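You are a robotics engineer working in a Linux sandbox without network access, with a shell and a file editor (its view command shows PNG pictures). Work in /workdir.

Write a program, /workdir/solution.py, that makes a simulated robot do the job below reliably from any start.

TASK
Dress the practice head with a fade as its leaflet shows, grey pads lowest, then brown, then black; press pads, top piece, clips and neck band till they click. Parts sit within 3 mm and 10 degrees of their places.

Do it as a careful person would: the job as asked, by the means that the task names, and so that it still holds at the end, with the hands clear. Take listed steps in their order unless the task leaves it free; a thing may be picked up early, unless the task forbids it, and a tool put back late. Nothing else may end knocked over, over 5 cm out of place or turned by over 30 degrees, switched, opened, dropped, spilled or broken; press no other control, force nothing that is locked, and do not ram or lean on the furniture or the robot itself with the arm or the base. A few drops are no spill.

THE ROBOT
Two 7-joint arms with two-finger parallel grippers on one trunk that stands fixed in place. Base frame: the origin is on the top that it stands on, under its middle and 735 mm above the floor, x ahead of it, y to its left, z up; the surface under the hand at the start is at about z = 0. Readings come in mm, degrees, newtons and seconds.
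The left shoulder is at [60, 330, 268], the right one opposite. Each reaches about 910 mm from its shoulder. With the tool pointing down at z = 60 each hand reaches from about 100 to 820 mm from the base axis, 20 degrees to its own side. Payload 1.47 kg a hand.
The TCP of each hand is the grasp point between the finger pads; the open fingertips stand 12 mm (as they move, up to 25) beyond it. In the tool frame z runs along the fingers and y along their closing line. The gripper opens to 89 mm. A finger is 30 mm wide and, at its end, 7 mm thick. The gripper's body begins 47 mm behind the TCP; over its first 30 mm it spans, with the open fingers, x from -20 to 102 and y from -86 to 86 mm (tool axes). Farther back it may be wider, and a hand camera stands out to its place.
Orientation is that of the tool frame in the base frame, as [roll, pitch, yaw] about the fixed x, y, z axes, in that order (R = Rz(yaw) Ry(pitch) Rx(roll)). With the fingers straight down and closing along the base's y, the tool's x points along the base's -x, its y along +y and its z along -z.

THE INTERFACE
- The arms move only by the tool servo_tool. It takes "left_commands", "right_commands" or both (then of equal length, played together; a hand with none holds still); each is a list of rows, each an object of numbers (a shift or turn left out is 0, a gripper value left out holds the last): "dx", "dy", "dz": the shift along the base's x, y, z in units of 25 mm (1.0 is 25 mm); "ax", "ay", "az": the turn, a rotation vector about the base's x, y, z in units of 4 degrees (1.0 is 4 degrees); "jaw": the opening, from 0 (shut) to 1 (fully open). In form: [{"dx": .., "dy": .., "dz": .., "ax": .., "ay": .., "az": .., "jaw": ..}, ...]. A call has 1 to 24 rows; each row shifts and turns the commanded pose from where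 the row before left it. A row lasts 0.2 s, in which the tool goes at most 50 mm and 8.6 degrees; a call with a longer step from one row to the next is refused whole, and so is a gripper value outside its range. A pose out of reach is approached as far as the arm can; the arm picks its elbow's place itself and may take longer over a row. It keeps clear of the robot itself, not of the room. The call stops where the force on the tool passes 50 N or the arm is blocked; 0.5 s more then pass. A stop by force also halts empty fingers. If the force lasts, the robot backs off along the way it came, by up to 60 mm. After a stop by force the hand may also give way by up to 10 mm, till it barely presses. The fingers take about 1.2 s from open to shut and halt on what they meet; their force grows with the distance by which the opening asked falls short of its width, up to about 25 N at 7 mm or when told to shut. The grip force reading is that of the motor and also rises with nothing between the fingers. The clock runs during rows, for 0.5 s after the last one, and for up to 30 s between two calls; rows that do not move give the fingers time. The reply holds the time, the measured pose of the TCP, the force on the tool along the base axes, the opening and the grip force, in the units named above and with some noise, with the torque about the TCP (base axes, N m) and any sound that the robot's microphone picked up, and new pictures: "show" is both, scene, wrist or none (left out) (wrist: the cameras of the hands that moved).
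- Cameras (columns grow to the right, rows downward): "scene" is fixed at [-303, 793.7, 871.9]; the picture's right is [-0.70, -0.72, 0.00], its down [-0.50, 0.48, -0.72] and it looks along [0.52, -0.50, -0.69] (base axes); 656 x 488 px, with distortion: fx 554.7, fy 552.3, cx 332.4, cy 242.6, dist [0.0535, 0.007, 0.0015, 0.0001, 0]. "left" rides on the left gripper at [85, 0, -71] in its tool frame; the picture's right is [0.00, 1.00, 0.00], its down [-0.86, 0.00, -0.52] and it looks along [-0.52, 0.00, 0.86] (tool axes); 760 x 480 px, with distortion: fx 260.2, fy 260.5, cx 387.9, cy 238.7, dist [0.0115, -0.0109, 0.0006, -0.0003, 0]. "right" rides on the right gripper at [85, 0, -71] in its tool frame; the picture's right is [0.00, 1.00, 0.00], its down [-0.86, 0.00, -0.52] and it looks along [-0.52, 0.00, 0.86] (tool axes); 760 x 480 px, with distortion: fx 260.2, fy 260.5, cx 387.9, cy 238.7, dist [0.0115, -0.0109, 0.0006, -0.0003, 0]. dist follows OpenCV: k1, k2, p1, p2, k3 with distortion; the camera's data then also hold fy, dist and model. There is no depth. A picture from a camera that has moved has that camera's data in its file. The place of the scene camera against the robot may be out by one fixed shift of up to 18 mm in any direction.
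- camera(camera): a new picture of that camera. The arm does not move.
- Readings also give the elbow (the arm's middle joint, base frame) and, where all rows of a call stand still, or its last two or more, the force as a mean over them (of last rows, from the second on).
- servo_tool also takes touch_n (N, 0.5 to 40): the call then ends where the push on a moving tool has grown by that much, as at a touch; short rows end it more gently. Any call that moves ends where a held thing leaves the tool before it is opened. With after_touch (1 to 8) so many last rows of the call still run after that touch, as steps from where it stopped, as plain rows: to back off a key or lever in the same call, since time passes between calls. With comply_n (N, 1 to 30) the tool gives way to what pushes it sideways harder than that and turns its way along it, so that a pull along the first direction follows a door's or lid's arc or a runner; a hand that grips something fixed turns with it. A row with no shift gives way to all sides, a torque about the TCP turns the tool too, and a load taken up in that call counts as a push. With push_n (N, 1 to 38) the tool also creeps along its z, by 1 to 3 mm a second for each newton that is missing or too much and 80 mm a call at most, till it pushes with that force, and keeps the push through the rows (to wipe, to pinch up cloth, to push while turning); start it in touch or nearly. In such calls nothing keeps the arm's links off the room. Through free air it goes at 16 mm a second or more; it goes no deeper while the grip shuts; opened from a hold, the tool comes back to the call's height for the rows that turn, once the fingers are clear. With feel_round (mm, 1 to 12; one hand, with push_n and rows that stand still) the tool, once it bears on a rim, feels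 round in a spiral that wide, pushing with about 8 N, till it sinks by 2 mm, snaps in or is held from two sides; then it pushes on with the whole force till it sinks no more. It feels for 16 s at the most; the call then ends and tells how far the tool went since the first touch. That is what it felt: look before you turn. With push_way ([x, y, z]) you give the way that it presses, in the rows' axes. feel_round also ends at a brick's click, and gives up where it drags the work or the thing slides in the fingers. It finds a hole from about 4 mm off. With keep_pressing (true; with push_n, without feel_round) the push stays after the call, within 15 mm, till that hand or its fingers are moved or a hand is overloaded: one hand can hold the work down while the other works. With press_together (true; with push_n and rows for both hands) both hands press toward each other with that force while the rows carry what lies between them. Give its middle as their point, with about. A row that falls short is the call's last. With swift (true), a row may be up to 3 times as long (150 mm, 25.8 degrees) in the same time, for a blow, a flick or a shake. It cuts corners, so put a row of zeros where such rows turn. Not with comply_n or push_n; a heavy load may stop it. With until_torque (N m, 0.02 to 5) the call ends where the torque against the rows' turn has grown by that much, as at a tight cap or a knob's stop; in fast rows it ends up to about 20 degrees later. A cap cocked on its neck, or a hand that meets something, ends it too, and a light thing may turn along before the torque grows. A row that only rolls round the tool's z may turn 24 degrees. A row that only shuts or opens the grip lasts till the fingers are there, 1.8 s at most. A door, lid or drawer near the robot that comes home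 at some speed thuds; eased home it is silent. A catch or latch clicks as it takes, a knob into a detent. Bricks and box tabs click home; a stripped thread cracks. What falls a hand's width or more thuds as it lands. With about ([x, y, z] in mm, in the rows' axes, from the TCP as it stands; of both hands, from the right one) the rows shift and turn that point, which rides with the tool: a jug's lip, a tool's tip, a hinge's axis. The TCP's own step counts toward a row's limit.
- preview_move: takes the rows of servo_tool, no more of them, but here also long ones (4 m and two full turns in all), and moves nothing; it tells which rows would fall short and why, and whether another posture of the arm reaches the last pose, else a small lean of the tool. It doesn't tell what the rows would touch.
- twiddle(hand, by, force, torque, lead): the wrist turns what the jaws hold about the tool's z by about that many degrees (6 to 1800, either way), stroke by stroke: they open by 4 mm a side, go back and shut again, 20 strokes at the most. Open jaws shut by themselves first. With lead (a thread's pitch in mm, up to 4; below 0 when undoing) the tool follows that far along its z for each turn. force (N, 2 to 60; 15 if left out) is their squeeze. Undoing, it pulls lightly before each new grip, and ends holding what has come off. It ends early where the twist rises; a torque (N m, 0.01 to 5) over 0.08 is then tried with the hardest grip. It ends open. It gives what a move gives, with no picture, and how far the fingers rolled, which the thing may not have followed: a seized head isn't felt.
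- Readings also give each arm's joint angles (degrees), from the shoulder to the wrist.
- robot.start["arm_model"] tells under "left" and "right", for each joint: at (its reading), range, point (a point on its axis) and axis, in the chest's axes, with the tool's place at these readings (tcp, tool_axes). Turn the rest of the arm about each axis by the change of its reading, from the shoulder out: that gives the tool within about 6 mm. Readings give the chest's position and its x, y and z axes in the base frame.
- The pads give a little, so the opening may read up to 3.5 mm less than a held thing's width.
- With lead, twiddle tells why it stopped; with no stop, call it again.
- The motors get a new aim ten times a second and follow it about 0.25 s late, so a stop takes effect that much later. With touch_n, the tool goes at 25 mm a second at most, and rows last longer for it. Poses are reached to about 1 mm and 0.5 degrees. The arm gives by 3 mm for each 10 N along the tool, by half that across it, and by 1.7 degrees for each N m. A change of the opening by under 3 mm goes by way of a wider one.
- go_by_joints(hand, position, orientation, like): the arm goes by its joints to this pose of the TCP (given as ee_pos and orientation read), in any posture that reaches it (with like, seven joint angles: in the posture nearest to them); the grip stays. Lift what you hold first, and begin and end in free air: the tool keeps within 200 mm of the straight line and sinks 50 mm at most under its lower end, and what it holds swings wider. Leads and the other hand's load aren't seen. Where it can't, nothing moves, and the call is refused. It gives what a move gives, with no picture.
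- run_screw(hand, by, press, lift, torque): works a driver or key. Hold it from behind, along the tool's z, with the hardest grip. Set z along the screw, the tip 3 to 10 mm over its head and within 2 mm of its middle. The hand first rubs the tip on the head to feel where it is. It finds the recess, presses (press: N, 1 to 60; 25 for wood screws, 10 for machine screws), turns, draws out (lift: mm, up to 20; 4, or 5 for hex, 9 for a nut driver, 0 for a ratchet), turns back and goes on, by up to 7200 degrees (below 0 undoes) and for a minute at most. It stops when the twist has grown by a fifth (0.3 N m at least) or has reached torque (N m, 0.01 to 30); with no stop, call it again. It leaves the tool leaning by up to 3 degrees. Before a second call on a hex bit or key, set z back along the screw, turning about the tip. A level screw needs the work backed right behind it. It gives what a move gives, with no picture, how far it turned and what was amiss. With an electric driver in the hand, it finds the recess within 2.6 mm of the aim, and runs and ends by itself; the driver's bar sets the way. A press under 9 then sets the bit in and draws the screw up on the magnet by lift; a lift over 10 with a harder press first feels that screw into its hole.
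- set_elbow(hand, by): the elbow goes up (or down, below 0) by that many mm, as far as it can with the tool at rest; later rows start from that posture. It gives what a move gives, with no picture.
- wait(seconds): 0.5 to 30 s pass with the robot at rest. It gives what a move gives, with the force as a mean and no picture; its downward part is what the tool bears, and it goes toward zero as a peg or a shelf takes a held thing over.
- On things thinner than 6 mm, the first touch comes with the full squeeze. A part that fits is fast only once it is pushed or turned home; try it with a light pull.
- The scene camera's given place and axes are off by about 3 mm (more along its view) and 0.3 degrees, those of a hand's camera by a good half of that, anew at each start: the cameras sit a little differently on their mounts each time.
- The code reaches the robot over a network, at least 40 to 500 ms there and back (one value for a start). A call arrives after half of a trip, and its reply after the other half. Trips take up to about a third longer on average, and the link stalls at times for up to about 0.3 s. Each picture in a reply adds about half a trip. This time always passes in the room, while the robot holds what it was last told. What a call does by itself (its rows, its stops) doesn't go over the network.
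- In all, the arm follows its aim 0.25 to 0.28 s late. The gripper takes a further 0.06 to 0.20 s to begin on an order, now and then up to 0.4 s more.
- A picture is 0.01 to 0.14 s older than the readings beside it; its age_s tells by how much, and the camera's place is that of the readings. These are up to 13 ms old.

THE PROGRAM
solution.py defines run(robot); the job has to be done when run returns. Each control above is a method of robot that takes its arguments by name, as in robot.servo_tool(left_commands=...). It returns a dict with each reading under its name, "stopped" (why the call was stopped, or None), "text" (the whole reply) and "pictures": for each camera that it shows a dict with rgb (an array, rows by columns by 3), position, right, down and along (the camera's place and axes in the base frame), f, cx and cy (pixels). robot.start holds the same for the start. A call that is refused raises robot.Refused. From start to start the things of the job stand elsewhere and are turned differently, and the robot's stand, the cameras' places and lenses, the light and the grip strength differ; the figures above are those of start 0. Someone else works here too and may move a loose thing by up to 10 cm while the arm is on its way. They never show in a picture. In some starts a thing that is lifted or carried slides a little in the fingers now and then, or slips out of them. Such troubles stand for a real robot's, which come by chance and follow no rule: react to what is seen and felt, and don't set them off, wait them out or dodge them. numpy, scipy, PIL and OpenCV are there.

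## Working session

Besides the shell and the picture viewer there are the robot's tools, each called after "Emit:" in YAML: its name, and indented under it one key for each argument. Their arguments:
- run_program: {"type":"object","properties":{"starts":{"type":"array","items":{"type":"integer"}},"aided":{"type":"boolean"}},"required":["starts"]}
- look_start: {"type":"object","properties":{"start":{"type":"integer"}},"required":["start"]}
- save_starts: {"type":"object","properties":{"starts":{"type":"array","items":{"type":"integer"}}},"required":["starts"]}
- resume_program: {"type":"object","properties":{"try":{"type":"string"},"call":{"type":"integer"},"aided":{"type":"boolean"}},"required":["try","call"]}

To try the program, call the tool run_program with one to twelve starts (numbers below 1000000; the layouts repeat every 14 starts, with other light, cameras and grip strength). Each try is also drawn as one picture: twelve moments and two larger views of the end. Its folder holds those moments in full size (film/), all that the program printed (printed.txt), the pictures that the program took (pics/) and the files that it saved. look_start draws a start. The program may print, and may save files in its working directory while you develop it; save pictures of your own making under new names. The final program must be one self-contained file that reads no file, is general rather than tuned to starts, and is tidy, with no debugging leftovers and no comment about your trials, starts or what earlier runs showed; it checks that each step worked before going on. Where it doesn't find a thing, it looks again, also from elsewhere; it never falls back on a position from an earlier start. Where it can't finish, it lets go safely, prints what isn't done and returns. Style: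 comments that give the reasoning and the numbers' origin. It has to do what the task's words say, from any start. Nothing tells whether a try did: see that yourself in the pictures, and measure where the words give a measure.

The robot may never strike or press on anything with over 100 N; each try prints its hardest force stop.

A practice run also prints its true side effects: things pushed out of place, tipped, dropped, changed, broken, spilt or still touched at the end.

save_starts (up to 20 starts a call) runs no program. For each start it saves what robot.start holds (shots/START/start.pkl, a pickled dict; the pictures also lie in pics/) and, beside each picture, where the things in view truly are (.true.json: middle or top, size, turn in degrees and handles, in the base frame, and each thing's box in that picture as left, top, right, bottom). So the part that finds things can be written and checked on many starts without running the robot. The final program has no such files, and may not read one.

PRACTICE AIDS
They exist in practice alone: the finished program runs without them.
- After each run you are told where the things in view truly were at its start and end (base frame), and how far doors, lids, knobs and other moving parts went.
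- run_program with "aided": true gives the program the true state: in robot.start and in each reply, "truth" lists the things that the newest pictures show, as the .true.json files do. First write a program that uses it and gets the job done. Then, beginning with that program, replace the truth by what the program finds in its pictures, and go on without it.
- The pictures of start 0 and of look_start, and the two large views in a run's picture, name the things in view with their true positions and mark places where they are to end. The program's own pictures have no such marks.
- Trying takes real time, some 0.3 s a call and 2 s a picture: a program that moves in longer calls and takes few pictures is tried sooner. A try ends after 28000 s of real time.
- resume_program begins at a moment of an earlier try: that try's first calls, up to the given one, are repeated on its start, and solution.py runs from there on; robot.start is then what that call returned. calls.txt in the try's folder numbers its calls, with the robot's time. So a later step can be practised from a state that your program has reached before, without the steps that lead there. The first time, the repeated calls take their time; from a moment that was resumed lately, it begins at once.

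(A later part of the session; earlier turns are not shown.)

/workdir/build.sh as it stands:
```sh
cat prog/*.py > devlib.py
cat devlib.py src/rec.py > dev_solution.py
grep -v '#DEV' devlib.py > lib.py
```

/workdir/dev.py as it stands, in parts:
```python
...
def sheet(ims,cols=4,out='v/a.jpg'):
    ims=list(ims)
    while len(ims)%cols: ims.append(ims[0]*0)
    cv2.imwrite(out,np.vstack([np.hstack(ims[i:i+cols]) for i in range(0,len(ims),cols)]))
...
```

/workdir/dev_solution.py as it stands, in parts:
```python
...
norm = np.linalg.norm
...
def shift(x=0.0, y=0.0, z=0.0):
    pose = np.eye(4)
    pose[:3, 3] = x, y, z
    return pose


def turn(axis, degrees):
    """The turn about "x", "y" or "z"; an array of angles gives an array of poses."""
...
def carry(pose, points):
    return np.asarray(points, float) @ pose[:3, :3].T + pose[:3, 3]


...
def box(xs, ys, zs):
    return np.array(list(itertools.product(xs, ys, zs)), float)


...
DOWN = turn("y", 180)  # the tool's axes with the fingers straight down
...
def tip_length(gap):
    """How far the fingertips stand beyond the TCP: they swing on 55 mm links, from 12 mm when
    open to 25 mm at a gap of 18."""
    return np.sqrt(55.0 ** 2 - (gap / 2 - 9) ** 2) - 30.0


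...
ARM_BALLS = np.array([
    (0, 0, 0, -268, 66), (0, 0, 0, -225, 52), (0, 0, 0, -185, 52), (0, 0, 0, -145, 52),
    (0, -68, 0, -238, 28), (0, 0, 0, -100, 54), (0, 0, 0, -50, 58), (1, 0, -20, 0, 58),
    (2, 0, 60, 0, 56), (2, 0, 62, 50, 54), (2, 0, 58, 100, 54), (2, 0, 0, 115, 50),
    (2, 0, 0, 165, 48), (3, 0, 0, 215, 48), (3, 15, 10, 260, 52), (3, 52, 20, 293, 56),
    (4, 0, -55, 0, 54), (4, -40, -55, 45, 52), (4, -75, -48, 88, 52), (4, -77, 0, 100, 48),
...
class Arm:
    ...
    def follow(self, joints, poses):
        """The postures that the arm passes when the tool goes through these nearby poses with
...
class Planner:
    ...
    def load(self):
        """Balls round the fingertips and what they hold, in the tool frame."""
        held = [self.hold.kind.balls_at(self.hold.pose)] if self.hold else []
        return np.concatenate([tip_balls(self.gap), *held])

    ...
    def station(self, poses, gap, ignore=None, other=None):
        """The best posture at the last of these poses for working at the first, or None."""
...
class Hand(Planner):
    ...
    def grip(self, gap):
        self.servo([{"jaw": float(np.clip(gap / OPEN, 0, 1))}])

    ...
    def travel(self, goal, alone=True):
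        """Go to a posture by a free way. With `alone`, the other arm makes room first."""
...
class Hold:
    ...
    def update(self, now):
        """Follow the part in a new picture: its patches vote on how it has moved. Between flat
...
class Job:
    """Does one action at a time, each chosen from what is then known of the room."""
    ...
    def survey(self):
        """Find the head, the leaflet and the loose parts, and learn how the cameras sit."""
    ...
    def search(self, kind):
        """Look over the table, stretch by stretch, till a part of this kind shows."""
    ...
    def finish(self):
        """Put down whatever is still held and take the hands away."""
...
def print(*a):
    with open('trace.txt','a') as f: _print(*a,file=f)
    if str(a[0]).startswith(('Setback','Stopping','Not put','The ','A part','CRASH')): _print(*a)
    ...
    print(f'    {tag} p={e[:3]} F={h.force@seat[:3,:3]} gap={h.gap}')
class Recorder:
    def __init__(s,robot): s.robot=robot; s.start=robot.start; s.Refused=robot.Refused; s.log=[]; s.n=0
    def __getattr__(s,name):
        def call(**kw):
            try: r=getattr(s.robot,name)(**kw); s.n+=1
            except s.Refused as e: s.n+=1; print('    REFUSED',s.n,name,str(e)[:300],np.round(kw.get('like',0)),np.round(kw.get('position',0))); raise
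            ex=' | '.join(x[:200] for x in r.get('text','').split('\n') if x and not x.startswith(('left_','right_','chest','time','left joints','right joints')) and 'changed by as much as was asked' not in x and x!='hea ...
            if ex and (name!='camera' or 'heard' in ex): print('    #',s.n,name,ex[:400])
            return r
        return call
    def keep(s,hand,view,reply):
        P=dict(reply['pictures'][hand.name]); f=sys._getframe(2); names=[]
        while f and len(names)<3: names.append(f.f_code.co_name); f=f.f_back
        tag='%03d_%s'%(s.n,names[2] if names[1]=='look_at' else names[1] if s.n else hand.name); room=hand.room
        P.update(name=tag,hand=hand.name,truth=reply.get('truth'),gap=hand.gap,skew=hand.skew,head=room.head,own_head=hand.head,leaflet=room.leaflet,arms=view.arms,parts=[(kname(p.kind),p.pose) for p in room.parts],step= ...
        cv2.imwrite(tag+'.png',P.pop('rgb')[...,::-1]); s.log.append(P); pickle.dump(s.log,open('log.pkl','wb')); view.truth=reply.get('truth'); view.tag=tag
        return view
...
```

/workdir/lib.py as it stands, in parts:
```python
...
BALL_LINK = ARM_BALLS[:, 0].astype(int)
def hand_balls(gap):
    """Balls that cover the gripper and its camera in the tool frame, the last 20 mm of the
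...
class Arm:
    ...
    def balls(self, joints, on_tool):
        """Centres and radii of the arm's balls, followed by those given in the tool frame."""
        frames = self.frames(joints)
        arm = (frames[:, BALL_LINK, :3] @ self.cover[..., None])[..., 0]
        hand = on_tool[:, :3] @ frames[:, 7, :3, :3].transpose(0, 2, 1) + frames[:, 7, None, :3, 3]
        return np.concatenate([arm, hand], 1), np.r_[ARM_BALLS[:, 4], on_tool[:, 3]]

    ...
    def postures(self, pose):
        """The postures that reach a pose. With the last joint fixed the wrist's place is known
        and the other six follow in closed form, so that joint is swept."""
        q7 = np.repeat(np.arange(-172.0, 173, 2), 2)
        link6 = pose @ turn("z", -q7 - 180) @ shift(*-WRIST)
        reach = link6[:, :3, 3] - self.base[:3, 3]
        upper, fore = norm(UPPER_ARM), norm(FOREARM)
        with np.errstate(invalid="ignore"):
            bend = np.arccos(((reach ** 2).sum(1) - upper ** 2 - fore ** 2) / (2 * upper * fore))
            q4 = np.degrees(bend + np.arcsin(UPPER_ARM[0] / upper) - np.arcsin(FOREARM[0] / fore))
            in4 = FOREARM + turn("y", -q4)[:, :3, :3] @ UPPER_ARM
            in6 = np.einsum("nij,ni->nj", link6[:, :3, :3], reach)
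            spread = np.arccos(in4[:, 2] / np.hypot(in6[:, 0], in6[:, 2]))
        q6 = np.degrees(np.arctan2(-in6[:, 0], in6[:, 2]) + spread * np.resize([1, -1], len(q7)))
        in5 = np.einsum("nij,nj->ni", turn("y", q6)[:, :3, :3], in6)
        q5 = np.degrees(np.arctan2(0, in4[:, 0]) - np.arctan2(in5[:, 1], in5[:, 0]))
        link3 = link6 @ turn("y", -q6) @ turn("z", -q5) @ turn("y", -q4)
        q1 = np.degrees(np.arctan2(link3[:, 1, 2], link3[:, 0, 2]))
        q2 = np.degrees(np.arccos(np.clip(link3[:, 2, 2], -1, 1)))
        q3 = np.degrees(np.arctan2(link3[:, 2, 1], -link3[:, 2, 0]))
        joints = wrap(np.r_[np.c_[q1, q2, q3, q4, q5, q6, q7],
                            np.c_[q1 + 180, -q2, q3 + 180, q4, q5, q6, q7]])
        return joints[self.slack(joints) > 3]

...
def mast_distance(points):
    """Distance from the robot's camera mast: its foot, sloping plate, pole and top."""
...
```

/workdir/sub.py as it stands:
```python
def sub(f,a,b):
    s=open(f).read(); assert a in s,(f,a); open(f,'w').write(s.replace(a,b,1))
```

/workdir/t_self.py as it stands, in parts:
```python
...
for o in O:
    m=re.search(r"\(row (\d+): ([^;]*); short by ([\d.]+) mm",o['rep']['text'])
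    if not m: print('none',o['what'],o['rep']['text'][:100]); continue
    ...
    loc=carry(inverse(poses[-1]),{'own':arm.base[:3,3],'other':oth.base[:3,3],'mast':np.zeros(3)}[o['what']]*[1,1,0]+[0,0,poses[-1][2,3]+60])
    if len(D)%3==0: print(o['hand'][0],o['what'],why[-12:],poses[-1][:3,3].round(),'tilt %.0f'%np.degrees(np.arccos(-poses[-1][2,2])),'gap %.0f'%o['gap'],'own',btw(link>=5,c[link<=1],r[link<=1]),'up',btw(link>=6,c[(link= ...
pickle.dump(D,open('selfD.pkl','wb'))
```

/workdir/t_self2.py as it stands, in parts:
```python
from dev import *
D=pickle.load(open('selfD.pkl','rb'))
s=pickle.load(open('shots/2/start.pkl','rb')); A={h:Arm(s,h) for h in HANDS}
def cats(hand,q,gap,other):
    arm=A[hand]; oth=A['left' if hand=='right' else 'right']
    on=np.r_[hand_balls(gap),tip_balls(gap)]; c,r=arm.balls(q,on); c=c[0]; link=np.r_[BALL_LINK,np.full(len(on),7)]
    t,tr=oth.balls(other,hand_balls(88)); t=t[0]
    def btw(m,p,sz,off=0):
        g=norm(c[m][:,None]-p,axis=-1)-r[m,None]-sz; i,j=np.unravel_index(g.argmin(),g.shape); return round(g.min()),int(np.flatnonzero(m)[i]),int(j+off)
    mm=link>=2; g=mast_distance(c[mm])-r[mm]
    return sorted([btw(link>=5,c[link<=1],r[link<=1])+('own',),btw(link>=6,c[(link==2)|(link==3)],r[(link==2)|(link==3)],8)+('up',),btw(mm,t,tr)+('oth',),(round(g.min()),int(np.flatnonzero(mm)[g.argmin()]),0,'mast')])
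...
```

```bash
cd /workdir && for s in 12 4 10 13; do echo == $s; grep -v "^    push\|release\|home\|felt a touch" runs/018_start$s/trace.txt | awk '!(/REFUSED/ && prev==$0)' | grep -B5 "Setback" | cut -c1-175 | sed 's/go_by_joints it found no way there; nothing moved//; s/hand out of reach, approached as far as the arm can//'; done
```

```text
== 12
head [374.9 -53.7  -0.2   0.    0.   -0.2] leaflet [ 514.9 -295.7    0.     0.     0.    -2.2] parts 13
grey right direct w 43 lean 12 cost 7 merit -24 [209.4 111.2   7.6] t 38.0 call 22
  seen [208.7 111.    7.6] -19 ov 0.85 fit 0.82 lead 0.24 moved 1 1 ERR [-0.3 -0.3] -0 029_measure
grey right direct w 43 lean 12 cost 7 merit -16 [208.7 111.    7.6] t 69.5 call 29
  confirm [0.0, 0.23, 0.06, 0.99] 033_pick_up
Setback: the grey pad is no longer where it was.
--
grey right RELAY w 58 lean -36 cost 22 merit -48 [ 74.5 235.4   7.6] t 161.1 call 80
  seen [ 77.1 234.8   7.6] 53 ov 0.80 fit 0.71 lead 0.14 moved 3 0 ERR [-1.3  1.1] -0 088_measure
grey right RELAY w 58 lean -36 cost 22 merit -38 [ 77.1 234.8   7.6] t 178.0 call 88
    # 94 servo_tool right : row 5 (row 5: the arm would meet the robot's body; short by 4.0 mm and 0.0 degrees)
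  short 30.264298292381568 gap 71.5
Setback: the fingers didn't get hold of the grey pad.
--
    REFUSED 118  [-73.  62. 127. 171. -33.  81.  41.] [107. 199. 101.]
    REFUSED 119  [-74.  66. 134. 175. -34.  80.  42.] [101. 197. 100.]
    REFUSED 120  [-73.  64. 130. 172. -34.  81.  42.] [105. 197. 101.]
    REFUSED 121  [-73.  63. 127. 171. -34.  81.  41.] [107. 198. 102.]
    REFUSED 123  [-73.  63. 127. 171. -34.  81.  41.] [107. 198. 102.]
Setback: the left arm found no way.
grey left RELAY w 58 lean -36 cost 22 merit -54 [ 77.1 234.8   7.6] t 213.5 call 123
  seen [ 77.1 235.9   7.6] 53 ov 0.81 fit 0.62 lead 0.06 moved 1 1 ERR [-0.4  1.8] 0 129_measure
grey left RELAY w 58 lean -36 cost 22 merit -46 [ 77.1 235.9   7.6] t 227.2 call 129
    # 135 servo_tool left : row 5 (row 5: the arm would meet the robot's body; short by 4.0 mm and 0.0 degrees)
  short 29.717020446080934 gap 71.4
Setback: the fingers didn't get hold of the grey pad.
grey right RELAY w 58 lean 50 cost 30 merit -55 [ 77.1 235.9   7.6] t 242.2 call 137
  seen [ 76.9 235.8   7.6] 54 ov 0.71 fit 0.72 lead 0.14 moved 0 1 ERR [-0.6  1.9] 1 145_measure
grey right RELAY w 58 lean 50 cost 30 merit -48 [ 76.9 235.8   7.6] t 259.1 call 145
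    # 151 servo_tool right : row 7 (row 7: the arm would meet the robot's body; short by 3.0 mm and 0.0 degrees)
  short 18.985696611177943 gap 71.4
Setback: the fingers didn't get hold of the grey pad.
grey left RELAY w 58 lean 50 cost 30 merit -59 [ 76.9 235.8   7.6] t 276.1 call 153
  seen [ 77.2 236.5   7.6] 53 ov 0.57 fit 0.73 lead 0.20 moved 1 1 ERR [0.1 2.1] -0 160_measure
Setback: the grey pad didn't show clearly where it was expected.
grey left RELAY w 58 lean 50 cost 30 merit -59 [ 77.2 236.5   7.6] t 292.2 call 160
  seen [ 77.4 236.4   7.6] 53 ov 0.59 fit 0.82 lead 0.32 moved 0 0 ERR [0.2 1.9] -0 163_measure
Setback: the grey pad didn't show clearly where it was expected.
grey left RELAY w 58 lean 50 cost 30 merit -59 [ 77.4 236.4   7.6] t 297.1 call 163
  seen [ 77.4 237.    7.6] 54 ov 0.57 fit 0.68 lead 0.20 moved 1 1 ERR [0.7 2.2] 1 166_measure
Setback: the grey pad didn't show clearly where it was expected.
== 4
  seen [357.4 201.8   7.6] 9 ov 0.88 fit 0.82 lead 0.23 moved 3 2 ERR [ 0.3 -0.4] -1 028_measure
grey right direct w 43 lean 0 cost 0 merit -13 [357.4 201.8   7.6] t 70.9 call 28
grey left direct w 43 lean -12 cost 7 merit -28 [  33.8 -178.6    7.6] t 105.2 call 48
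POSTURE [  50.5  -36.4  -93.1   69.4 -105.5  -94.   149.4] [ 10.2 -54.1 -55.6 107.2  66.   84.9 -33.2]
  NO ROUTE [[50.0, -36.0, -93.0, 69.0, -106.0, -94.0, 149.0], [-63.0, 30.0, -47.0, 108.0, 46.0, 68.0, -136.0]]
Setback: the left arm found no way.
--
  aside -15.0 [340.  181.7   4.2   1.3   0.    0. ]
grey right direct w 43 lean -36 cost 22 merit -63 [340.  180.    7.6] t 207.2 call 103
  seen [341.2 179.1   7.6] 0 ov 0.87 fit 0.83 lead 0.23 moved 2 0 ERR [ 0.2 -0.1] 0 110_measure
grey right direct w 43 lean -36 cost 22 merit -54 [341.2 179.1   7.6] t 222.3 call 110
  confirm [0.0, 0.15, 0.0, 0.0] 114_pick_up
Setback: the grey pad is no longer where it was.
grey right direct w 43 lean -36 cost 22 merit -62 [341.2 179.1   7.6] t 233.5 call 116
Setback: the grey pad didn't show clearly where it was expected.
--
    REFUSED 185  [-12. -85.  80. 105.  60. 102. 103.] [-11. 119. 127.]
    REFUSED 186  [-17. -87.  81. 105.  63. 104. 104.] [ 14. 120. 109.]
    REFUSED 187  [-14. -86.  81. 105.  61. 103. 104.] [ -0. 120. 119.]
    REFUSED 188  [-13. -85.  81. 105.  61. 103. 103.] [ -7. 120. 124.]
    REFUSED 189  [-12. -85.  80. 105.  60. 102. 103.] [-11. 119. 127.]
Setback: the right arm found no way.
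--
black left direct w 48.5 lean 0 cost 0 merit -58 [194.3 278.9  10.3] t 442.7 call 244
  seen [192.6 276.6  10.3] -101 ov 0.86 fit 0.61 lead 0.18 moved 3 1 ERR [-0.3 -1.3] -1 250_measure
black left direct w 48.5 lean 0 cost 0 merit -50 [192.6 276.6  10.3] t 455.1 call 250
    # 256 servo_tool left : row 1 (row 1: the arm would meet the robot's body; short by 4.0 mm and 0.0 degrees)
  short 50.693069953799025 gap 62.8
Setback: the fingers didn't get hold of the black pad.
--
  seen [192.7 276.5  10.3] -101 ov 0.85 fit 0.47 lead 0.18 moved 0 0 ERR [-0.3 -1.2] -1 262_measure
black left direct w 48.5 lean 0 cost 0 merit -50 [192.7 276.5  10.3] t 474.5 call 262
    # 268 servo_tool left : row 9 (row 9: the arm would meet the robot's body; short by 4.0 mm and 0.0 degrees)
  short 10.955941432461026 gap 62.6
    # 270 servo_tool left : row 3 (row 3: the arm would meet the robot's body; short by 12.0 mm and 0.0 degrees)
Setback: the fingers didn't get hold of the black pad.
== 10
brown right direct w 47 lean -12 cost 7 merit -62 [ 146.7 -251.7    9.9] t 319.6 call 172
  seen [ 145.6 -253.2    9.9] -1 ov 0.82 fit 0.45 lead 1.00 moved 2 0 ERR [-1.4 -0.3] 0 175_measure
brown right direct w 47 lean -12 cost 7 merit -56 [ 145.6 -253.2    9.9] t 325.7 call 175
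    # 182 servo_tool right : row 6 (row 6: the arm would meet the robot's body; short by 4.0 mm and 0.0 degrees)
  short 25.611353221004265 gap 60.6
Setback: the fingers didn't get hold of the brown pad.
brown left RELAY w 47 lean -24 cost 14 merit -31 [ 145.6 -253.2    9.9] t 341.1 call 184
  seen [ 147.8 -251.8    9.9] -1 ov 0.78 fit 0.60 lead 1.00 moved 3 0 ERR [0.8 1.2] 0 192_measure
brown left RELAY w 47 lean -24 cost 14 merit -20 [ 147.8 -251.8    9.9] t 359.5 call 192
    # 198 servo_tool left : row 9 (row 9: the arm would meet the robot's body; short by 4.0 mm and 0.0 degrees)
  short 11.91710795673072 gap 60.8
Setback: the fingers didn't get hold of the brown pad.
brown left RELAY w 63 lean -24 cost 14 merit -32 [ 147.8 -251.8    9.9] t 375.3 call 200
  seen [ 139.6 -251.7    9.9] 1 ov 0.78 fit 0.37 lead 1.00 moved 8 2 ERR [-7.4  1.4] 2 203_measure
brown left RELAY w 47 lean -36 cost 22 merit -24 [ 139.6 -251.7    9.9] t 380.8 call 203
    # 208 servo_tool left : row 8 (row 8: the arm would meet the robot's body; short by 5.0 mm and 0.0 degrees)
  short 15.999660068815276 gap 60.5
Setback: the fingers didn't get hold of the brown pad.
== 13
    # 245 servo_tool head pan, tilt: [11.4, 63.2]
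  gap 0.3 48.5
  short 5.684341886080802e-14 gap 0.3
    # 246 servo_tool head pan, tilt: [11.4, 63.2]
    # 247 servo_tool head pan, tilt: [11.4, 63.2]
Setback: the fingers didn't get hold of the black pad.
black left direct w 48.5 lean 0 cost 0 merit -30 [236.3 324.3  10.3] t 446.8 call 247
    # 248 go_by_joints head pan, tilt: [11.4, 63.2]
    # 249 go_by_joints head pan, tilt: [11.4, 63.2]
    # 250 go_by_joints head pan, tilt: [11.4, 63.2]
    # 251 servo_tool head pan, tilt: [11.4, 63.2]
Setback: the black pad didn't show clearly where it was expected.
```

```bash
cd /workdir && python - <<'EOF'
from sub import sub
sub('src/rec.py','''            try: r=getattr(s.robot,name)(**kw); s.n+=1
''','''            if name=='go_by_joints':
                h=s.job.hands[kw['hand']=='right']; G=dict(hand=h.name,a=h.joints,b=np.array(kw['like'])*h.arm.sign,other=h.other.joints,gap=h.gap,hold=h.hold and h.hold.kind.name,got=None,n=s.n+1); s.goes.append(G)
            try:
                r=getattr(s.robot,name)(**kw); s.n+=1
                if name=='go_by_joints': G.update(got=np.array(r[h.name+'_joint angles'])*h.arm.sign,dt=r['time']-h.time)
                if name=='servo_tool' and 'would meet' in r['text']:
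                    h=s.job.hands['right_commands' in kw]; s.meets.append(dict(hand=h.name,q=np.array(r[h.name+'_joint angles'])*h.arm.sign,other=h.other.joints,gap=r[h.name+'_finger_gap'],why=r['text'].split('would meet')[1][:18]))
''')
sub('src/rec.py','s.log=[]; s.n=0','s.log=[]; s.n=0; s.goes=[]; s.meets=[]; REC.append(s)')
sub('src/rec.py','class Recorder:','REC=[]\nclass Recorder:')
sub('src/rec.py',"'left joints','right joints')","'left joints','right joints','head pan')")
open('src/rec.py','a').write("    pickle.dump((REC[-1].goes,REC[-1].meets),open('goes.pkl','wb'))\n")
EOF
cat > src/selfc.py <<'EOF'

def _run(robot):
    robot=Recorder(robot); job=Job(robot); robot.job=job; job.survey()
    rng=np.random.default_rng(2); out=[]
    for hand in job.hands:
        s=np.sign(hand.arm.base[1,3]); n=0; tries=0
        while n<45 and tries<900:
            tries+=1
            what=('own','other','own','other','mast')[n%5]
            c={'own':np.array([60,330*s]),'other':np.array([60,-330*s]),'mast':np.array([0,0.])}[what]
            a=rng.uniform(-110,110) if what=='own' else rng.uniform(0,100)*s
            z=rng.choice([70,90]); r=rng.uniform(150,220); tilt=rng.choice([0,15,25,35,50,60])
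            pose=shift(c[0]+r*np.cos(np.radians(a)),c[1]+r*np.sin(np.radians(a)),z)@turn('z',a+rng.normal(0,35))@turn('y',tilt)@turn('z',rng.choice([0,180]))@DOWN
            st_=hand.station([pose],60)
            if not st_ or st_.merit<-35: continue
            try:
                hand.grip(rng.choice([20,45,70])); hand.travel(st_.joints)
            except Trouble as e: print('Setback',e); continue
            n+=1
            for k in range(4):
                tgt=np.r_[c+rng.normal(0,25,2),rng.uniform(-80,60)]; way=tgt-hand.pose[:3,3]; N=24
                rows=[dict(zip(('dx','dy','dz'),(way/25/N).tolist()))]*N
                try: rep=robot.robot.preview_move(**{hand.name+'_commands':rows})
                except robot.Refused as e: rep={'text':'REFUSED '+str(e)}
                out.append(dict(hand=hand.name,what=what,joints=hand.joints,other=hand.other.joints,gap=hand.gap,pose=hand.pose,way=way,rep={'text':rep['text']}))
            pickle.dump(out,open('selfc.pkl','wb'))
    job.finish()
EOF
sh build.sh && cat dev_solution.py src/selfc.py > solution.py; tail -8 src/rec.py
```

```text
        cv2.imwrite(tag+'.png',P.pop('rgb')[...,::-1]); s.log.append(P); pickle.dump(s.log,open('log.pkl','wb')); view.truth=reply.get('truth'); view.tag=tag
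        return view
_run=run
def run(robot):
    try: _run(robot)
    except Exception:
        import traceback; print('CRASH',traceback.format_exc()[-1200:])
    pickle.dump((REC[-1].goes,REC[-1].meets),open('goes.pkl','wb'))
```

Emit:
run_program:
  starts: [2]
  aided: true

```text
start 2: the program ran to its end; ended at 949 s after 829 calls; force stops 0; side effects: none; picture: runs/019_start2/film.png
truly, at the start (base frame, mm): stubble pad middle [85.0, 159.0, 7.0], turned 25.0 degrees; stubble pad middle [388.0, 425.0, 7.0], turned -44.0 degrees; stubble pad middle [411.0, -175.0, 7.0], turned -101.0 degrees; short hair pad middle [112.0, 470.0, 10.0], turned 63.0 degrees; short hair pad middle [230.0, 154.0, 10.0], turned -83.0 degrees; short hair pad middle [140.0, 23.0, 10.0], turned -76.0 degrees; long hair pad middle [268.0, 335.0, 11.0], turned -82.0 degrees; long hair pad middle [319.0, 167.0, 11.0], turned -101.0 degrees; long hair pad middle [167.0, -196.0, 11.0], turned -89.0 degrees; top hair piece middle [458.0, 232.0, 24.0], turned -86.0 degrees; orange claw clip middle [502.0, 107.0, 15.0], turned 158.0 degrees; pink claw clip middle [372.0, -72.0, 15.0], turned -48.0 degrees; neck band middle [440.0, -287.0, 28.0], turned -50.0 degrees
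truly, at the end (base frame, mm): stubble pad middle [85.0, 159.0, 7.0], turned 25.0 degrees; stubble pad middle [388.0, 425.0, 7.0], turned -44.0 degrees; stubble pad middle [411.0, -175.0, 7.0], turned -101.0 degrees; short hair pad middle [112.0, 470.0, 10.0], turned 63.0 degrees; short hair pad middle [230.0, 154.0, 10.0], turned -83.0 degrees; short hair pad middle [140.0, 23.0, 10.0], turned -76.0 degrees; long hair pad middle [268.0, 335.0, 11.0], turned -82.0 degrees; long hair pad middle [319.0, 167.0, 11.0], turned -101.0 degrees; long hair pad middle [167.0, -196.0, 11.0], turned -89.0 degrees; top hair piece middle [458.0, 232.0, 24.0], turned -86.0 degrees; orange claw clip middle [502.0, 107.0, 15.0], turned 158.0 degrees; pink claw clip middle [372.0, -72.0, 15.0], turned -48.0 degrees; neck band middle [440.0, -287.0, 28.0], turned -50.0 degrees
Setback the right arm found no way
Setback the right arm found no way
```

```bash
cd /workdir && cp dev_solution.py solution.py; cat > t_self3.py <<'EOF'
from t_self2 import *
import collections
D=[]
for f in ('017','019'):
  for o in pickle.load(open(f'runs/{f}_start2/selfc.pkl','rb')):
    m=re.search(r"\(row (\d+): ([^;]*); short by ([\d.]+) mm",o['rep']['text'])
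    if not m: continue
    row,why,sh=int(m[1]),m[2],float(m[3]); L=norm(o['way']); d=row*L/24-sh
    arm=A[o['hand']]; poses=[shift(*o['way']/L*x)@o['pose'] for x in np.linspace(0,d,12)]
    q=arm.follow(o['joints'],poses)[0,-1]
    if np.isfinite(q).all(): D.append(dict(o,q=q,why=why,tool=poses[-1],rep=None,step=L/24,sh=sh))
pickle.dump(D,open('selfD.pkl','wb')); print(collections.Counter((d['what'],d['why'][:50]) for d in D))
ims=[]
for G in (None,88):
  im=np.full((700,500,3),255,np.uint8); S=2.2
  px=lambda r,z:(int(r*S),int(620-z*S))
  for k in range(0,300,20): cv2.line(im,px(k,-40),px(k,300),(220,220,220)); cv2.line(im,px(0,k),px(300,k),(220,220,220)); cv2.putText(im,str(k),px(k,-30),0,.35,(0,0,0)); cv2.putText(im,str(k),px(0,k),0,.35,(0,0,0))
  for b in ARM_BALLS[:7]: cv2.circle(im,px(abs(b[1]),b[3]+268),int(b[4]*S),(255,150,0))
  for d in D:
    if d['what']=='mast' or 'meet' not in d['why'] or d['tool'][2,3]>130: continue
    c=cats(d['hand'],d['q'],d['gap'],d['other'])[0]
    if c[1]<30 or c[2]>6 and c[0]<12: continue
    g=G or d['gap']; tip=tip_length(g); col=np.array([60,330*np.sign(d['tool'][1,3])])
    P=carry(d['tool'],box((-15,0,15),(-g/2-7,g/2+7),[tip])); r=norm(P[:,:2]-col,axis=1); i=r.argmin()
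    cv2.circle(im,px(r[i],P[i,2]),3,{20:(0,0,255),45:(0,160,0)}.get(round(d['gap']/5)*5,(0,0,0)),-1)
  ims.append(im)
sheet(ims,2)
R=[(cats(d['hand'],d['q'],d['gap'],d['other'])[0],d) for d in D if 'meet' in d['why']]
for c,d in sorted(R,key=lambda x:-x[0][0])[:60:2]: print(c,d['what'],d['why'][-10:],d['tool'][:3,3].round(),'gap %.0f'%d['gap'],d['tool'][:3,2].round(2),d['tool'][:3,1].round(2))
EOF
python t_self3.py
```

```text
Counter({('own', "the arm would meet the robot's body"): 226, ('mast', "the arm would meet the robot's body"): 143, ('other', 'the arm would meet the other arm'): 122, ('other', "the arm would meet the robot's body"): 120, ('mast', 'joint 1, 5 at its end (1 is at the shoulder)'): 7, ('own', 'joint 2, 4 at its end (1 is at the shoulder)'): 7, ('own', 'joint 4 at its end (1 is at the shoulder)'): 6, ('mast', 'joint 1 at its end (1 is at the shoulder)'): 5, ('mast', 'joint 5 at its end (1 is at the shoulder)'): 1})
(41, 45, 2, 'own') own bot's body [ 186. -362.   68.] gap 70 [-0.77 -0.4  -0.5 ] [ 0.46 -0.89  0.  ]
(37, 49, 0, 'own') own bot's body [ 165. -304.   63.] gap 45 [-0.57 -0.08 -0.82] [ 0.14 -0.99 -0.  ]
(36, 36, 2, 'own') own bot's body [196. 301.  64.] gap 20 [ 0.22  0.74 -0.64] [ 0.96 -0.29  0.  ]
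(36, 30, 8, 'up') own bot's body [173. 313.  73.] gap 45 [-0.8   0.32 -0.5 ] [ 0.38  0.93 -0.  ]
(35, 36, 2, 'own') own bot's body [188. 290.  54.] gap 20 [ 0.22  0.74 -0.64] [ 0.96 -0.29  0.  ]
(35, 19, 0, 'mast') other bot's body [ 186. -307.   55.] gap 20 [ 0.05 -0.76 -0.64] [1.   0.07 0.  ]
(35, 45, 0, 'own') own bot's body [ 167. -323.   59.] gap 45 [-0.57 -0.08 -0.82] [ 0.14 -0.99 -0.  ]
(34, 36, 2, 'oth') other bot's body [ 183. -305.   64.] gap 20 [ 0.05 -0.76 -0.64] [1.   0.07 0.  ]
(34, 49, 2, 'oth') other bot's body [131. 248.  74.] gap 20 [-0.35  0.68 -0.64] [-0.89 -0.46  0.  ]
(33, 49, 2, 'oth') other bot's body [132. 249.  73.] gap 20 [-0.35  0.68 -0.64] [-0.89 -0.46  0.  ]
(32, 50, 2, 'own') own bot's body [ 169. -391.   68.] gap 60 [-0.55  0.18 -0.82] [-0.67  0.49  0.55]
(32, 42, 2, 'oth') other bot's body [  78. -205.   38.] gap 20 [-0.76  0.05 -0.64] [-0.06 -1.   -0.  ]
(31, 49, 2, 'own') own bot's body [ 165. -395.   87.] gap 60 [-0.55  0.18 -0.82] [-0.67  0.49  0.55]
(30, 49, 2, 'own') own bot's body [ 161. -400.   90.] gap 60 [-0.55  0.18 -0.82] [-0.67  0.49  0.55]
(30, 46, 0, 'own') own bot's body [172. 313.  46.] gap 45 [-0.8   0.32 -0.5 ] [ 0.38  0.93 -0.  ]
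(30, 49, 0, 'own') own bot's body [ 174. -328.   44.] gap 70 [-0.72  0.27 -0.64] [-0.35 -0.94 -0.  ]
(29, 46, 0, 'oth') other bot's body [ 127. -240.   45.] gap 70 [-0.65 -0.41 -0.64] [-0.53  0.85  0.  ]
(29, 49, 2, 'oth') other bot's body [121. 246.  77.] gap 20 [-0.35  0.68 -0.64] [-0.89 -0.46  0.  ]
(29, 46, 1, 'own') own bot's body [  31. -434.   65.] gap 45 [ 0.5   0.71 -0.5 ] [ 0.82 -0.58  0.  ]
(27, 36, 3, 'own') own bot's body [186. 304.  73.] gap 20 [ 0.22  0.74 -0.64] [ 0.96 -0.29  0.  ]
(27, 49, 1, 'oth') other bot's body [ 116. -240.   64.] gap 20 [-0.73 -0.22 -0.64] [ 0.28 -0.96  0.  ]
(27, 45, 0, 'oth') other bot's body [ 93. 233.  61.] gap 45 [-0.23  0.35 -0.91] [-0.83 -0.56 -0.  ]
(26, 30, 8, 'up') own bot's body [136. 255.  64.] gap 70 [-0.27  0.72 -0.64] [0.93 0.36 0.  ]
(26, 49, 0, 'own') own bot's body [  77. -233.   54.] gap 45 [-0.12 -0.56 -0.82] [ 0.98 -0.21  0.  ]
(25, 49, 1, 'oth') other bot's body [  57. -223.   58.] gap 70 [-0.4  -0.77 -0.5 ] [ 0.89 -0.46 -0.  ]
(25, 25, 8, 'up') mast bot's body [136. -53.  73.] gap 20 [-0.38  0.78 -0.5 ] [ 0.9   0.44 -0.01]
(25, 49, 0, 'oth') other bot's body [117. 246.  59.] gap 20 [-0.23  0.53 -0.82] [-0.92 -0.4   0.  ]
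(24, 46, 0, 'own') own bot's body [143. 258.  48.] gap 70 [-0.27  0.72 -0.64] [0.93 0.36 0.  ]
(24, 45, 0, 'own') own bot's body [130. 411.  51.] gap 20 [-0.21 -0.73 -0.64] [ 0.96 -0.28 -0.  ]
(24, 30, 8, 'up') own bot's body [ 87. 229.  62.] gap 20 [-0.4   0.66 -0.64] [0.85 0.52 0.  ]
```

View /workdir/v/a.jpg

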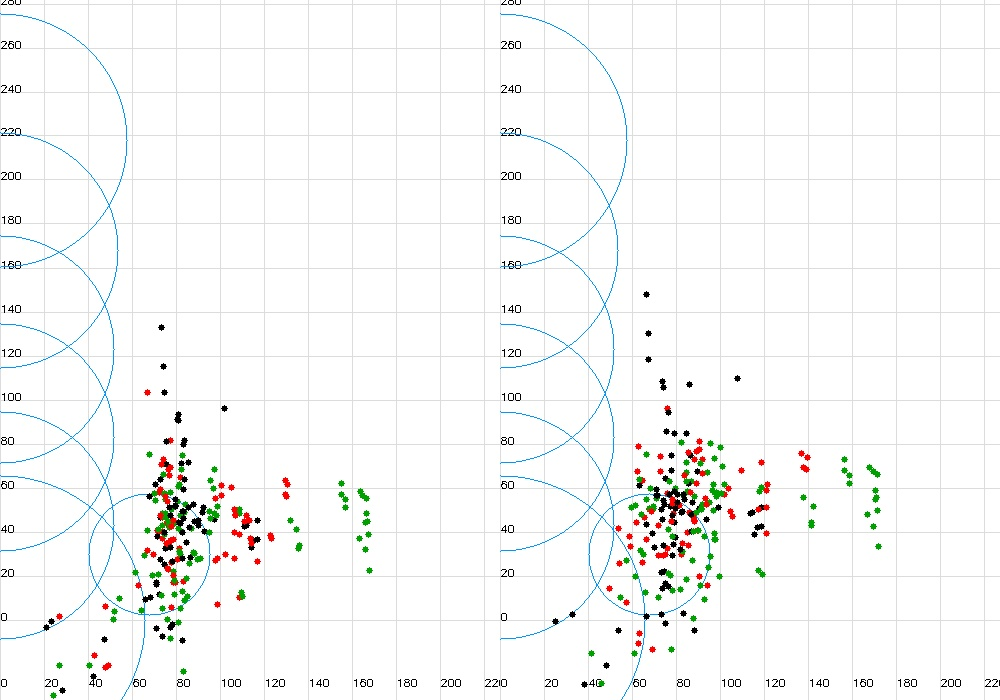

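```bash
cd /workdir && cat > t_self4.py <<'EOF'
from t_self2 import *
D=pickle.load(open('selfD.pkl','rb'))
ims=[]
for side in (1,-1):
  im=np.full((700,700,3),255,np.uint8); S=2.0
  px=lambda x,y:(int(350+x*S),int(350-y*S))
  for k in range(-160,180,20): cv2.line(im,px(k,-200),px(k,200),(220,220,220)); cv2.line(im,px(-200,k),px(200,k),(220,220,220)); cv2.putText(im,str(k),px(k,-170),0,.35,(0,0,0)); cv2.putText(im,str(k),px(-174,k),0,.35,(0,0,0))
  cv2.circle(im,px(0,0),int(63*S),(255,150,0))
  for d in D:
    if d['what']=='mast' or 'body' not in d['why'] or d['tool'][2,3]>130 or np.sign(d['tool'][1,3])!=side: continue
    c=cats(d['hand'],d['q'],d['gap'],d['other'])[0]
    if c[1]<30 and c[0]<14 or c[2]>6 and c[0]<12: continue
    g=d['gap']; tip=tip_length(g); col=np.array([60,330*side,0])
    P=carry(d['tool'],np.r_[box((-15,15),(-g/2-7,g/2+7),[tip]),[[100,0,-70]]])-col; z=P[:4,2].min()
    colr=(0,0,255) if z<25 else (0,160,0) if z<50 else (255,0,0)
    cv2.polylines(im,[np.array([px(*p[:2]) for p in P[[0,1,3,2]]])],True,colr)
    if P[4,2]<80: cv2.circle(im,px(*P[4,:2]),3,colr,-1)
  ims.append(im)
sheet(ims,2)
EOF
python t_self4.py
```

```text
(no output)
```

View /workdir/v/a.jpg

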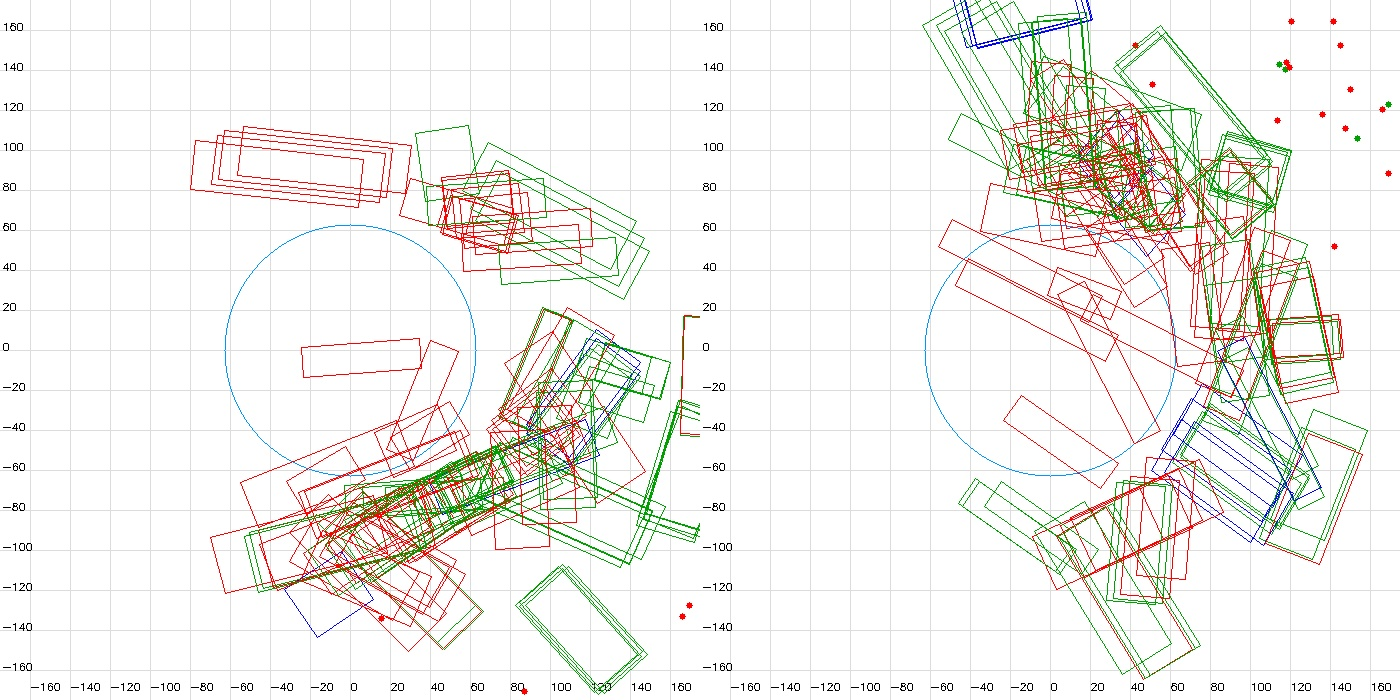

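```bash
cd /workdir && cat > t_self5.py <<'EOF'
from t_self2 import *
D=pickle.load(open('selfD.pkl','rb')); E=[]
for d in D:
    if d['what']=='mast' or 'body' not in d['why'] or d['tool'][2,3]>130 or d['tool'][2,3]<5: continue
    C=cats(d['hand'],d['q'],d['gap'],d['other'])
    if any(c[1]<30 and c[0]<(22 if c[3]!='mast' else 8) or c[2]>6 and c[0]<22 or c[3]=='mast' and c[0]<8 for c in C): continue
    E.append(d)
print(len(E)); T=np.array([shift(-60,-330*np.sign(d['tool'][1,3]))@d['tool'] for d in E]); G=np.array([d['gap'] for d in E])
ims=[]
for zz in (10,-15,-40):
  im=np.full((500,450,3),255,np.uint8); S=2.2
  px=lambda r,z:(int(r*S),int(440-z*S))
  for k in range(0,300,20): cv2.line(im,px(k,-40),px(k,300),(220,220,220)); cv2.line(im,px(0,k),px(300,k),(220,220,220)); cv2.putText(im,str(k),px(k,-20),0,.35,(0,0,0)); cv2.putText(im,str(k),px(0,k),0,.35,(0,0,0))
  for t,g in zip(T,G):
    p=carry(t,[0,0,zz]); cv2.circle(im,px(norm(p[:2]),p[2]),3,{20:(0,0,255),45:(0,160,0)}.get(round(g/5)*5,(0,0,0)),-1)
  ims.append(im)
sheet(ims,3)
def model(x,full=False):
    zc,Rc,zc2,Rc2=x[:4]; B=[]
    for i in range(3):
        y0,yg,z,r=x[4+4*i:8+4*i]
        for s in(-1,1): B.append((np.c_[0*G,s*(y0+yg*G/2),z+0*G],r))
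    cx,cz,cr=x[16:19]; B.append((np.c_[cx+0*G,0*G,cz+0*G],cr))
    out=[]
    for p,r in B:
        w=np.einsum('nij,nj->ni',T[:,:3,:3],p)+T[:,:3,3]
        out+=[norm(w-[0,0,zc],axis=1)-Rc-r,norm(w-[0,0,zc2],axis=1)-Rc2-r]
    return np.array(out) if full else np.min(out,0)
rng=np.random.default_rng(0); best=None
x0=np.array([45,70,130,65, 5,1,5,20, 20,.5,-40,25, 20,0,-80,40, 85,-80,35.]); sg=np.array([30,20,40,20, 15,.7,20,10, 15,.7,20,15, 15,.3,20,15, 15,15,15])
for k in range(30):
    r=least_squares(lambda x:np.r_[model(x),(x-x0)/sg],x0+rng.normal(0,.5,len(x0))*sg,loss='soft_l1',f_scale=2)
    if best is None or r.cost<best.cost: best=r
print(best.x.round(1),np.percentile(model(best.x),[0,5,25,50,75,95,100]),np.bincount(model(best.x,1).argmin(0)))
EOF
python t_self5.py
```

```text
209
[ 68.   68.9 166.7  68.3  -0.8   0.9  10.8  29.   45.8  -2.  -42.6  39.5  48.2  -0.3 -70.   41.5  85.4 -87.8  25.1] [-12.13  -6.81  -2.85   0.08   2.69   6.16  40.1 ] [43  0 46  2  5  0 14  0 11  4  4  7  0 73]
```

View /workdir/v/a.jpg

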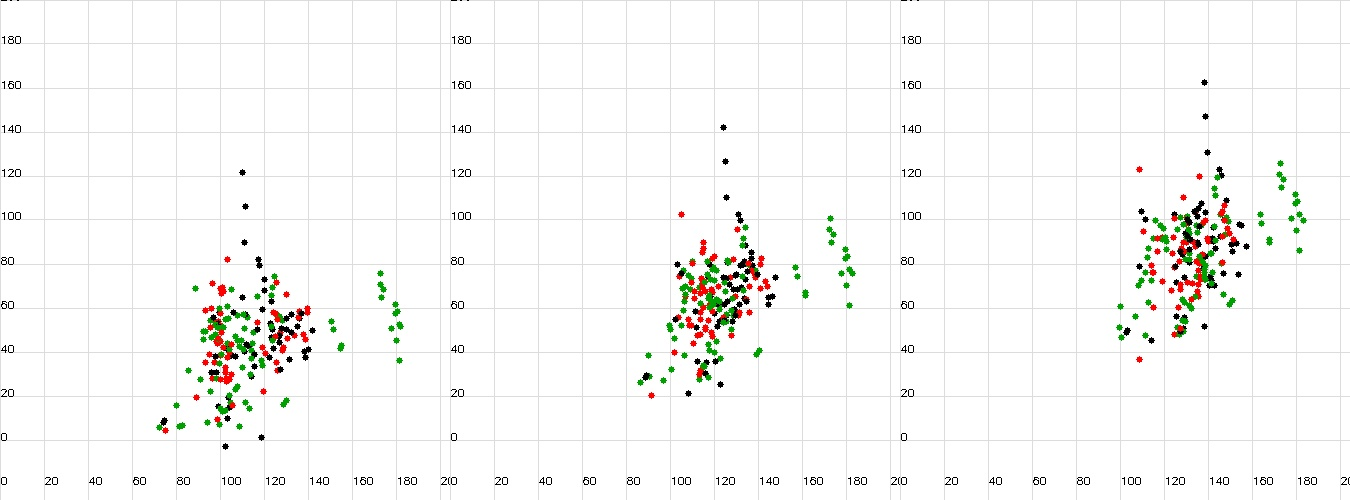

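```bash
cd /workdir && cat > t_self6.py <<'EOF'
from t_self2 import *
D=[d for d in pickle.load(open('selfD.pkl','rb')) if 'meet' in d['why'] and d['tool'][2,3]>5]
T=np.array([d['tool'] for d in D]); G=np.array([d['gap'] for d in D])
C=[];O=[]
for d in D:
    c,r=A[d['hand']].balls(d['q'],hand_balls(d['gap'])); C.append(c[0]); O.append(A['left' if d['hand']=='right' else 'right'].balls(d['other'],hand_balls(88))[0][0])
C=np.array(C);O=np.array(O); link=np.r_[BALL_LINK,np.full(len(r)-30+2,7)]; body=np.array(['body' in d['why'] for d in D])
def model(x,full=False):
    z1,R1,z2,R2,z3,R3,tz,ty,tr,m_oth,m_up,m_mast=x
    tips=np.stack([np.einsum('nij,nj->ni',T[:,:3,:3],np.c_[0*G,s*(ty+G/2),tip_length(G)-tz])+T[:,:3,3] for s in(-1,1)],1)
    c=np.concatenate([C,tips],1); rr=np.r_[r,tr,tr]
    K=np.array([(60,y,z,R) for y in(-330,330) for z,R in((z1,R1),(z2,R2),(z3,R3))])
    col=(norm(c[:,link>=5,None]-K[:,:3],axis=-1)-rr[link>=5,None]-K[:,3]).min((1,2))
    oth=(norm(c[:,link>=2,None]-O[:,None,8:],axis=-1)-rr[link>=2,None]-r[8:]).min((1,2))-m_oth
    u=(link==2)|(link==3); up=(norm(c[:,link>=6,None]-c[:,None,u],axis=-1)-rr[link>=6,None]-rr[u]).min((1,2))-m_up
    mast=(mast_distance(c[:,link>=2])-rr[link>=2]).min(1)-m_mast
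    out=np.array([col,oth,up,mast]); return out if full else out.min(0)
x0=np.array([68,72,167,68,268,70,10,0,22,6,6,-5.]); sg=np.array([20,20,20,20,20,20,10,10,10,10,10,10])
res=least_squares(lambda x:np.r_[model(x),(x-x0)/sg],x0,loss='soft_l1',f_scale=3); print(res.x.round(1))
M=model(res.x,1)
for i,n in enumerate(('col','oth','up','mast')):
    v=M[i][M.argmin(0)==i]; print(n,len(v),np.percentile(v,[0,5,25,50,75,90,95,100]).round(1))
low=(M.argmin(0)==0)&(T[:,2,3]<100); print('low',np.percentile(M[0][low],[0,5,25,50,75,90,95,100]).round(1))
for i in np.argsort(-M.min(0))[:40:3]: d=D[i]; print(M[:,i].round(),cats(d['hand'],d['q'],d['gap'],d['other'])[:2],d['what'],d['why'][-10:],d['tool'][:3,3].round(),d['q'].round())
EOF
python t_self6.py
```

```text
[ 64.8  77.7 163.9  67.8 254.6  69.1  10.3   0.7  17.9   6.  -25.6  -9.6]
col 345 [-22.9  -9.2  -3.7  -0.1   3.4   7.6  11.2  18.6]
oth 93 [-15.5 -12.5  -5.5  -0.1   8.9  12.6  13.5  16.6]
up 3 [-1.1 -1.1 -0.8 -0.5  1.5  2.7  3.1  3.5]
mast 129 [-27.3 -19.3  -9.3   0.2   5.8   8.6  10.1  12.9]
low [-22.9  -9.1  -3.7  -0.2   2.9   6.3   9.   18.6]
[ 19. 344.  50.  49.] [(25, 25, 8, 'up'), (33, 25, 6, 'own')] mast bot's body [136. -53.  73.] [  19.  -11.   21.  174.   94.   61. -161.]
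[ 28.  15. 277. 189.] [(21, 29, 10, 'oth'), (186, 49, 0, 'mast')] other  other arm [152. 201. 182.] [62. 24. 16. 93.  5. 73.  6.]
[ 14. 336. 142. 123.] [(36, 36, 2, 'own'), (114, 27, 0, 'mast')] own bot's body [196. 301.  64.] [ -70.  -15.    5.  172.   35.   69. -165.]
[ 14. 421.  27. 198.] [(1, 42, 8, 'up'), (23, 32, 7, 'own')] own bot's body [179. 292. 210.] [  3. -86. -12. 169. -12.  97.  50.]
[146. 150. 130.  13.] [(3, 36, 0, 'mast'), (104, 30, 8, 'up')] mast bot's body [ 27.  34. 206.] [ -33.  -36.  -48.  140.  -32.   83. -164.]
[ 50.  13. 278.  73.] [(19, 40, 12, 'oth'), (64, 24, 0, 'mast')] other  other arm [ 26. 191. 312.] [-22.   7. 118. 111.  -5.  57. -47.]
[ 28.  13. 279. 188.] [(19, 27, 10, 'oth'), (178, 23, 0, 'mast')] other  other arm [194. 225. 125.] [ 64.  26.  15. 100.  -8.  55.  23.]
[155. 138. 140.  12.] [(3, 36, 0, 'mast'), (114, 30, 8, 'up')] mast bot's body [ 36.  19. 178.] [ -31.  -30.  -52.  141.  -31.   76. -165.]
[ 34.  12. 277. 161.] [(18, 27, 10, 'oth'), (152, 15, 0, 'mast')] other  other arm [207. 238. 125.] [78. 28. -3. 96.  2. 56.  4.]
[ 84. 318. 124.  12.] [(6, 48, 0, 'mast'), (95, 27, 7, 'own')] mast bot's body [31. 77. 64.] [ 102.    2. -159.  162.  121.  -29.  -41.]
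[ 12.  72. 269.  44.] [(35, 19, 0, 'mast'), (36, 36, 2, 'oth')] other bot's body [ 188. -306.   48.] [-112.   43.   35.  107. -137.   22.  -58.]
[ 12. 336.  98.  83.] [(1, 30, 7, 'own'), (73, 30, 8, 'up')] own bot's body [216. 253. 220.] [-149.   85.  147.  160.  -34.  102. -145.]
[ 11. 464.  81. 215.] [(10, 32, 7, 'own'), (55, 32, 8, 'up')] own bot's body [ 186. -397.  221.] [  19. -102.  -12.  171.  -27.  103.   77.]
[ 11. 424.  55. 207.] [(20, 22, 7, 'own'), (29, 39, 8, 'up')] own bot's body [189. 281. 132.] [ -4. -87. -20. 182. -20.  86.  46.]
```

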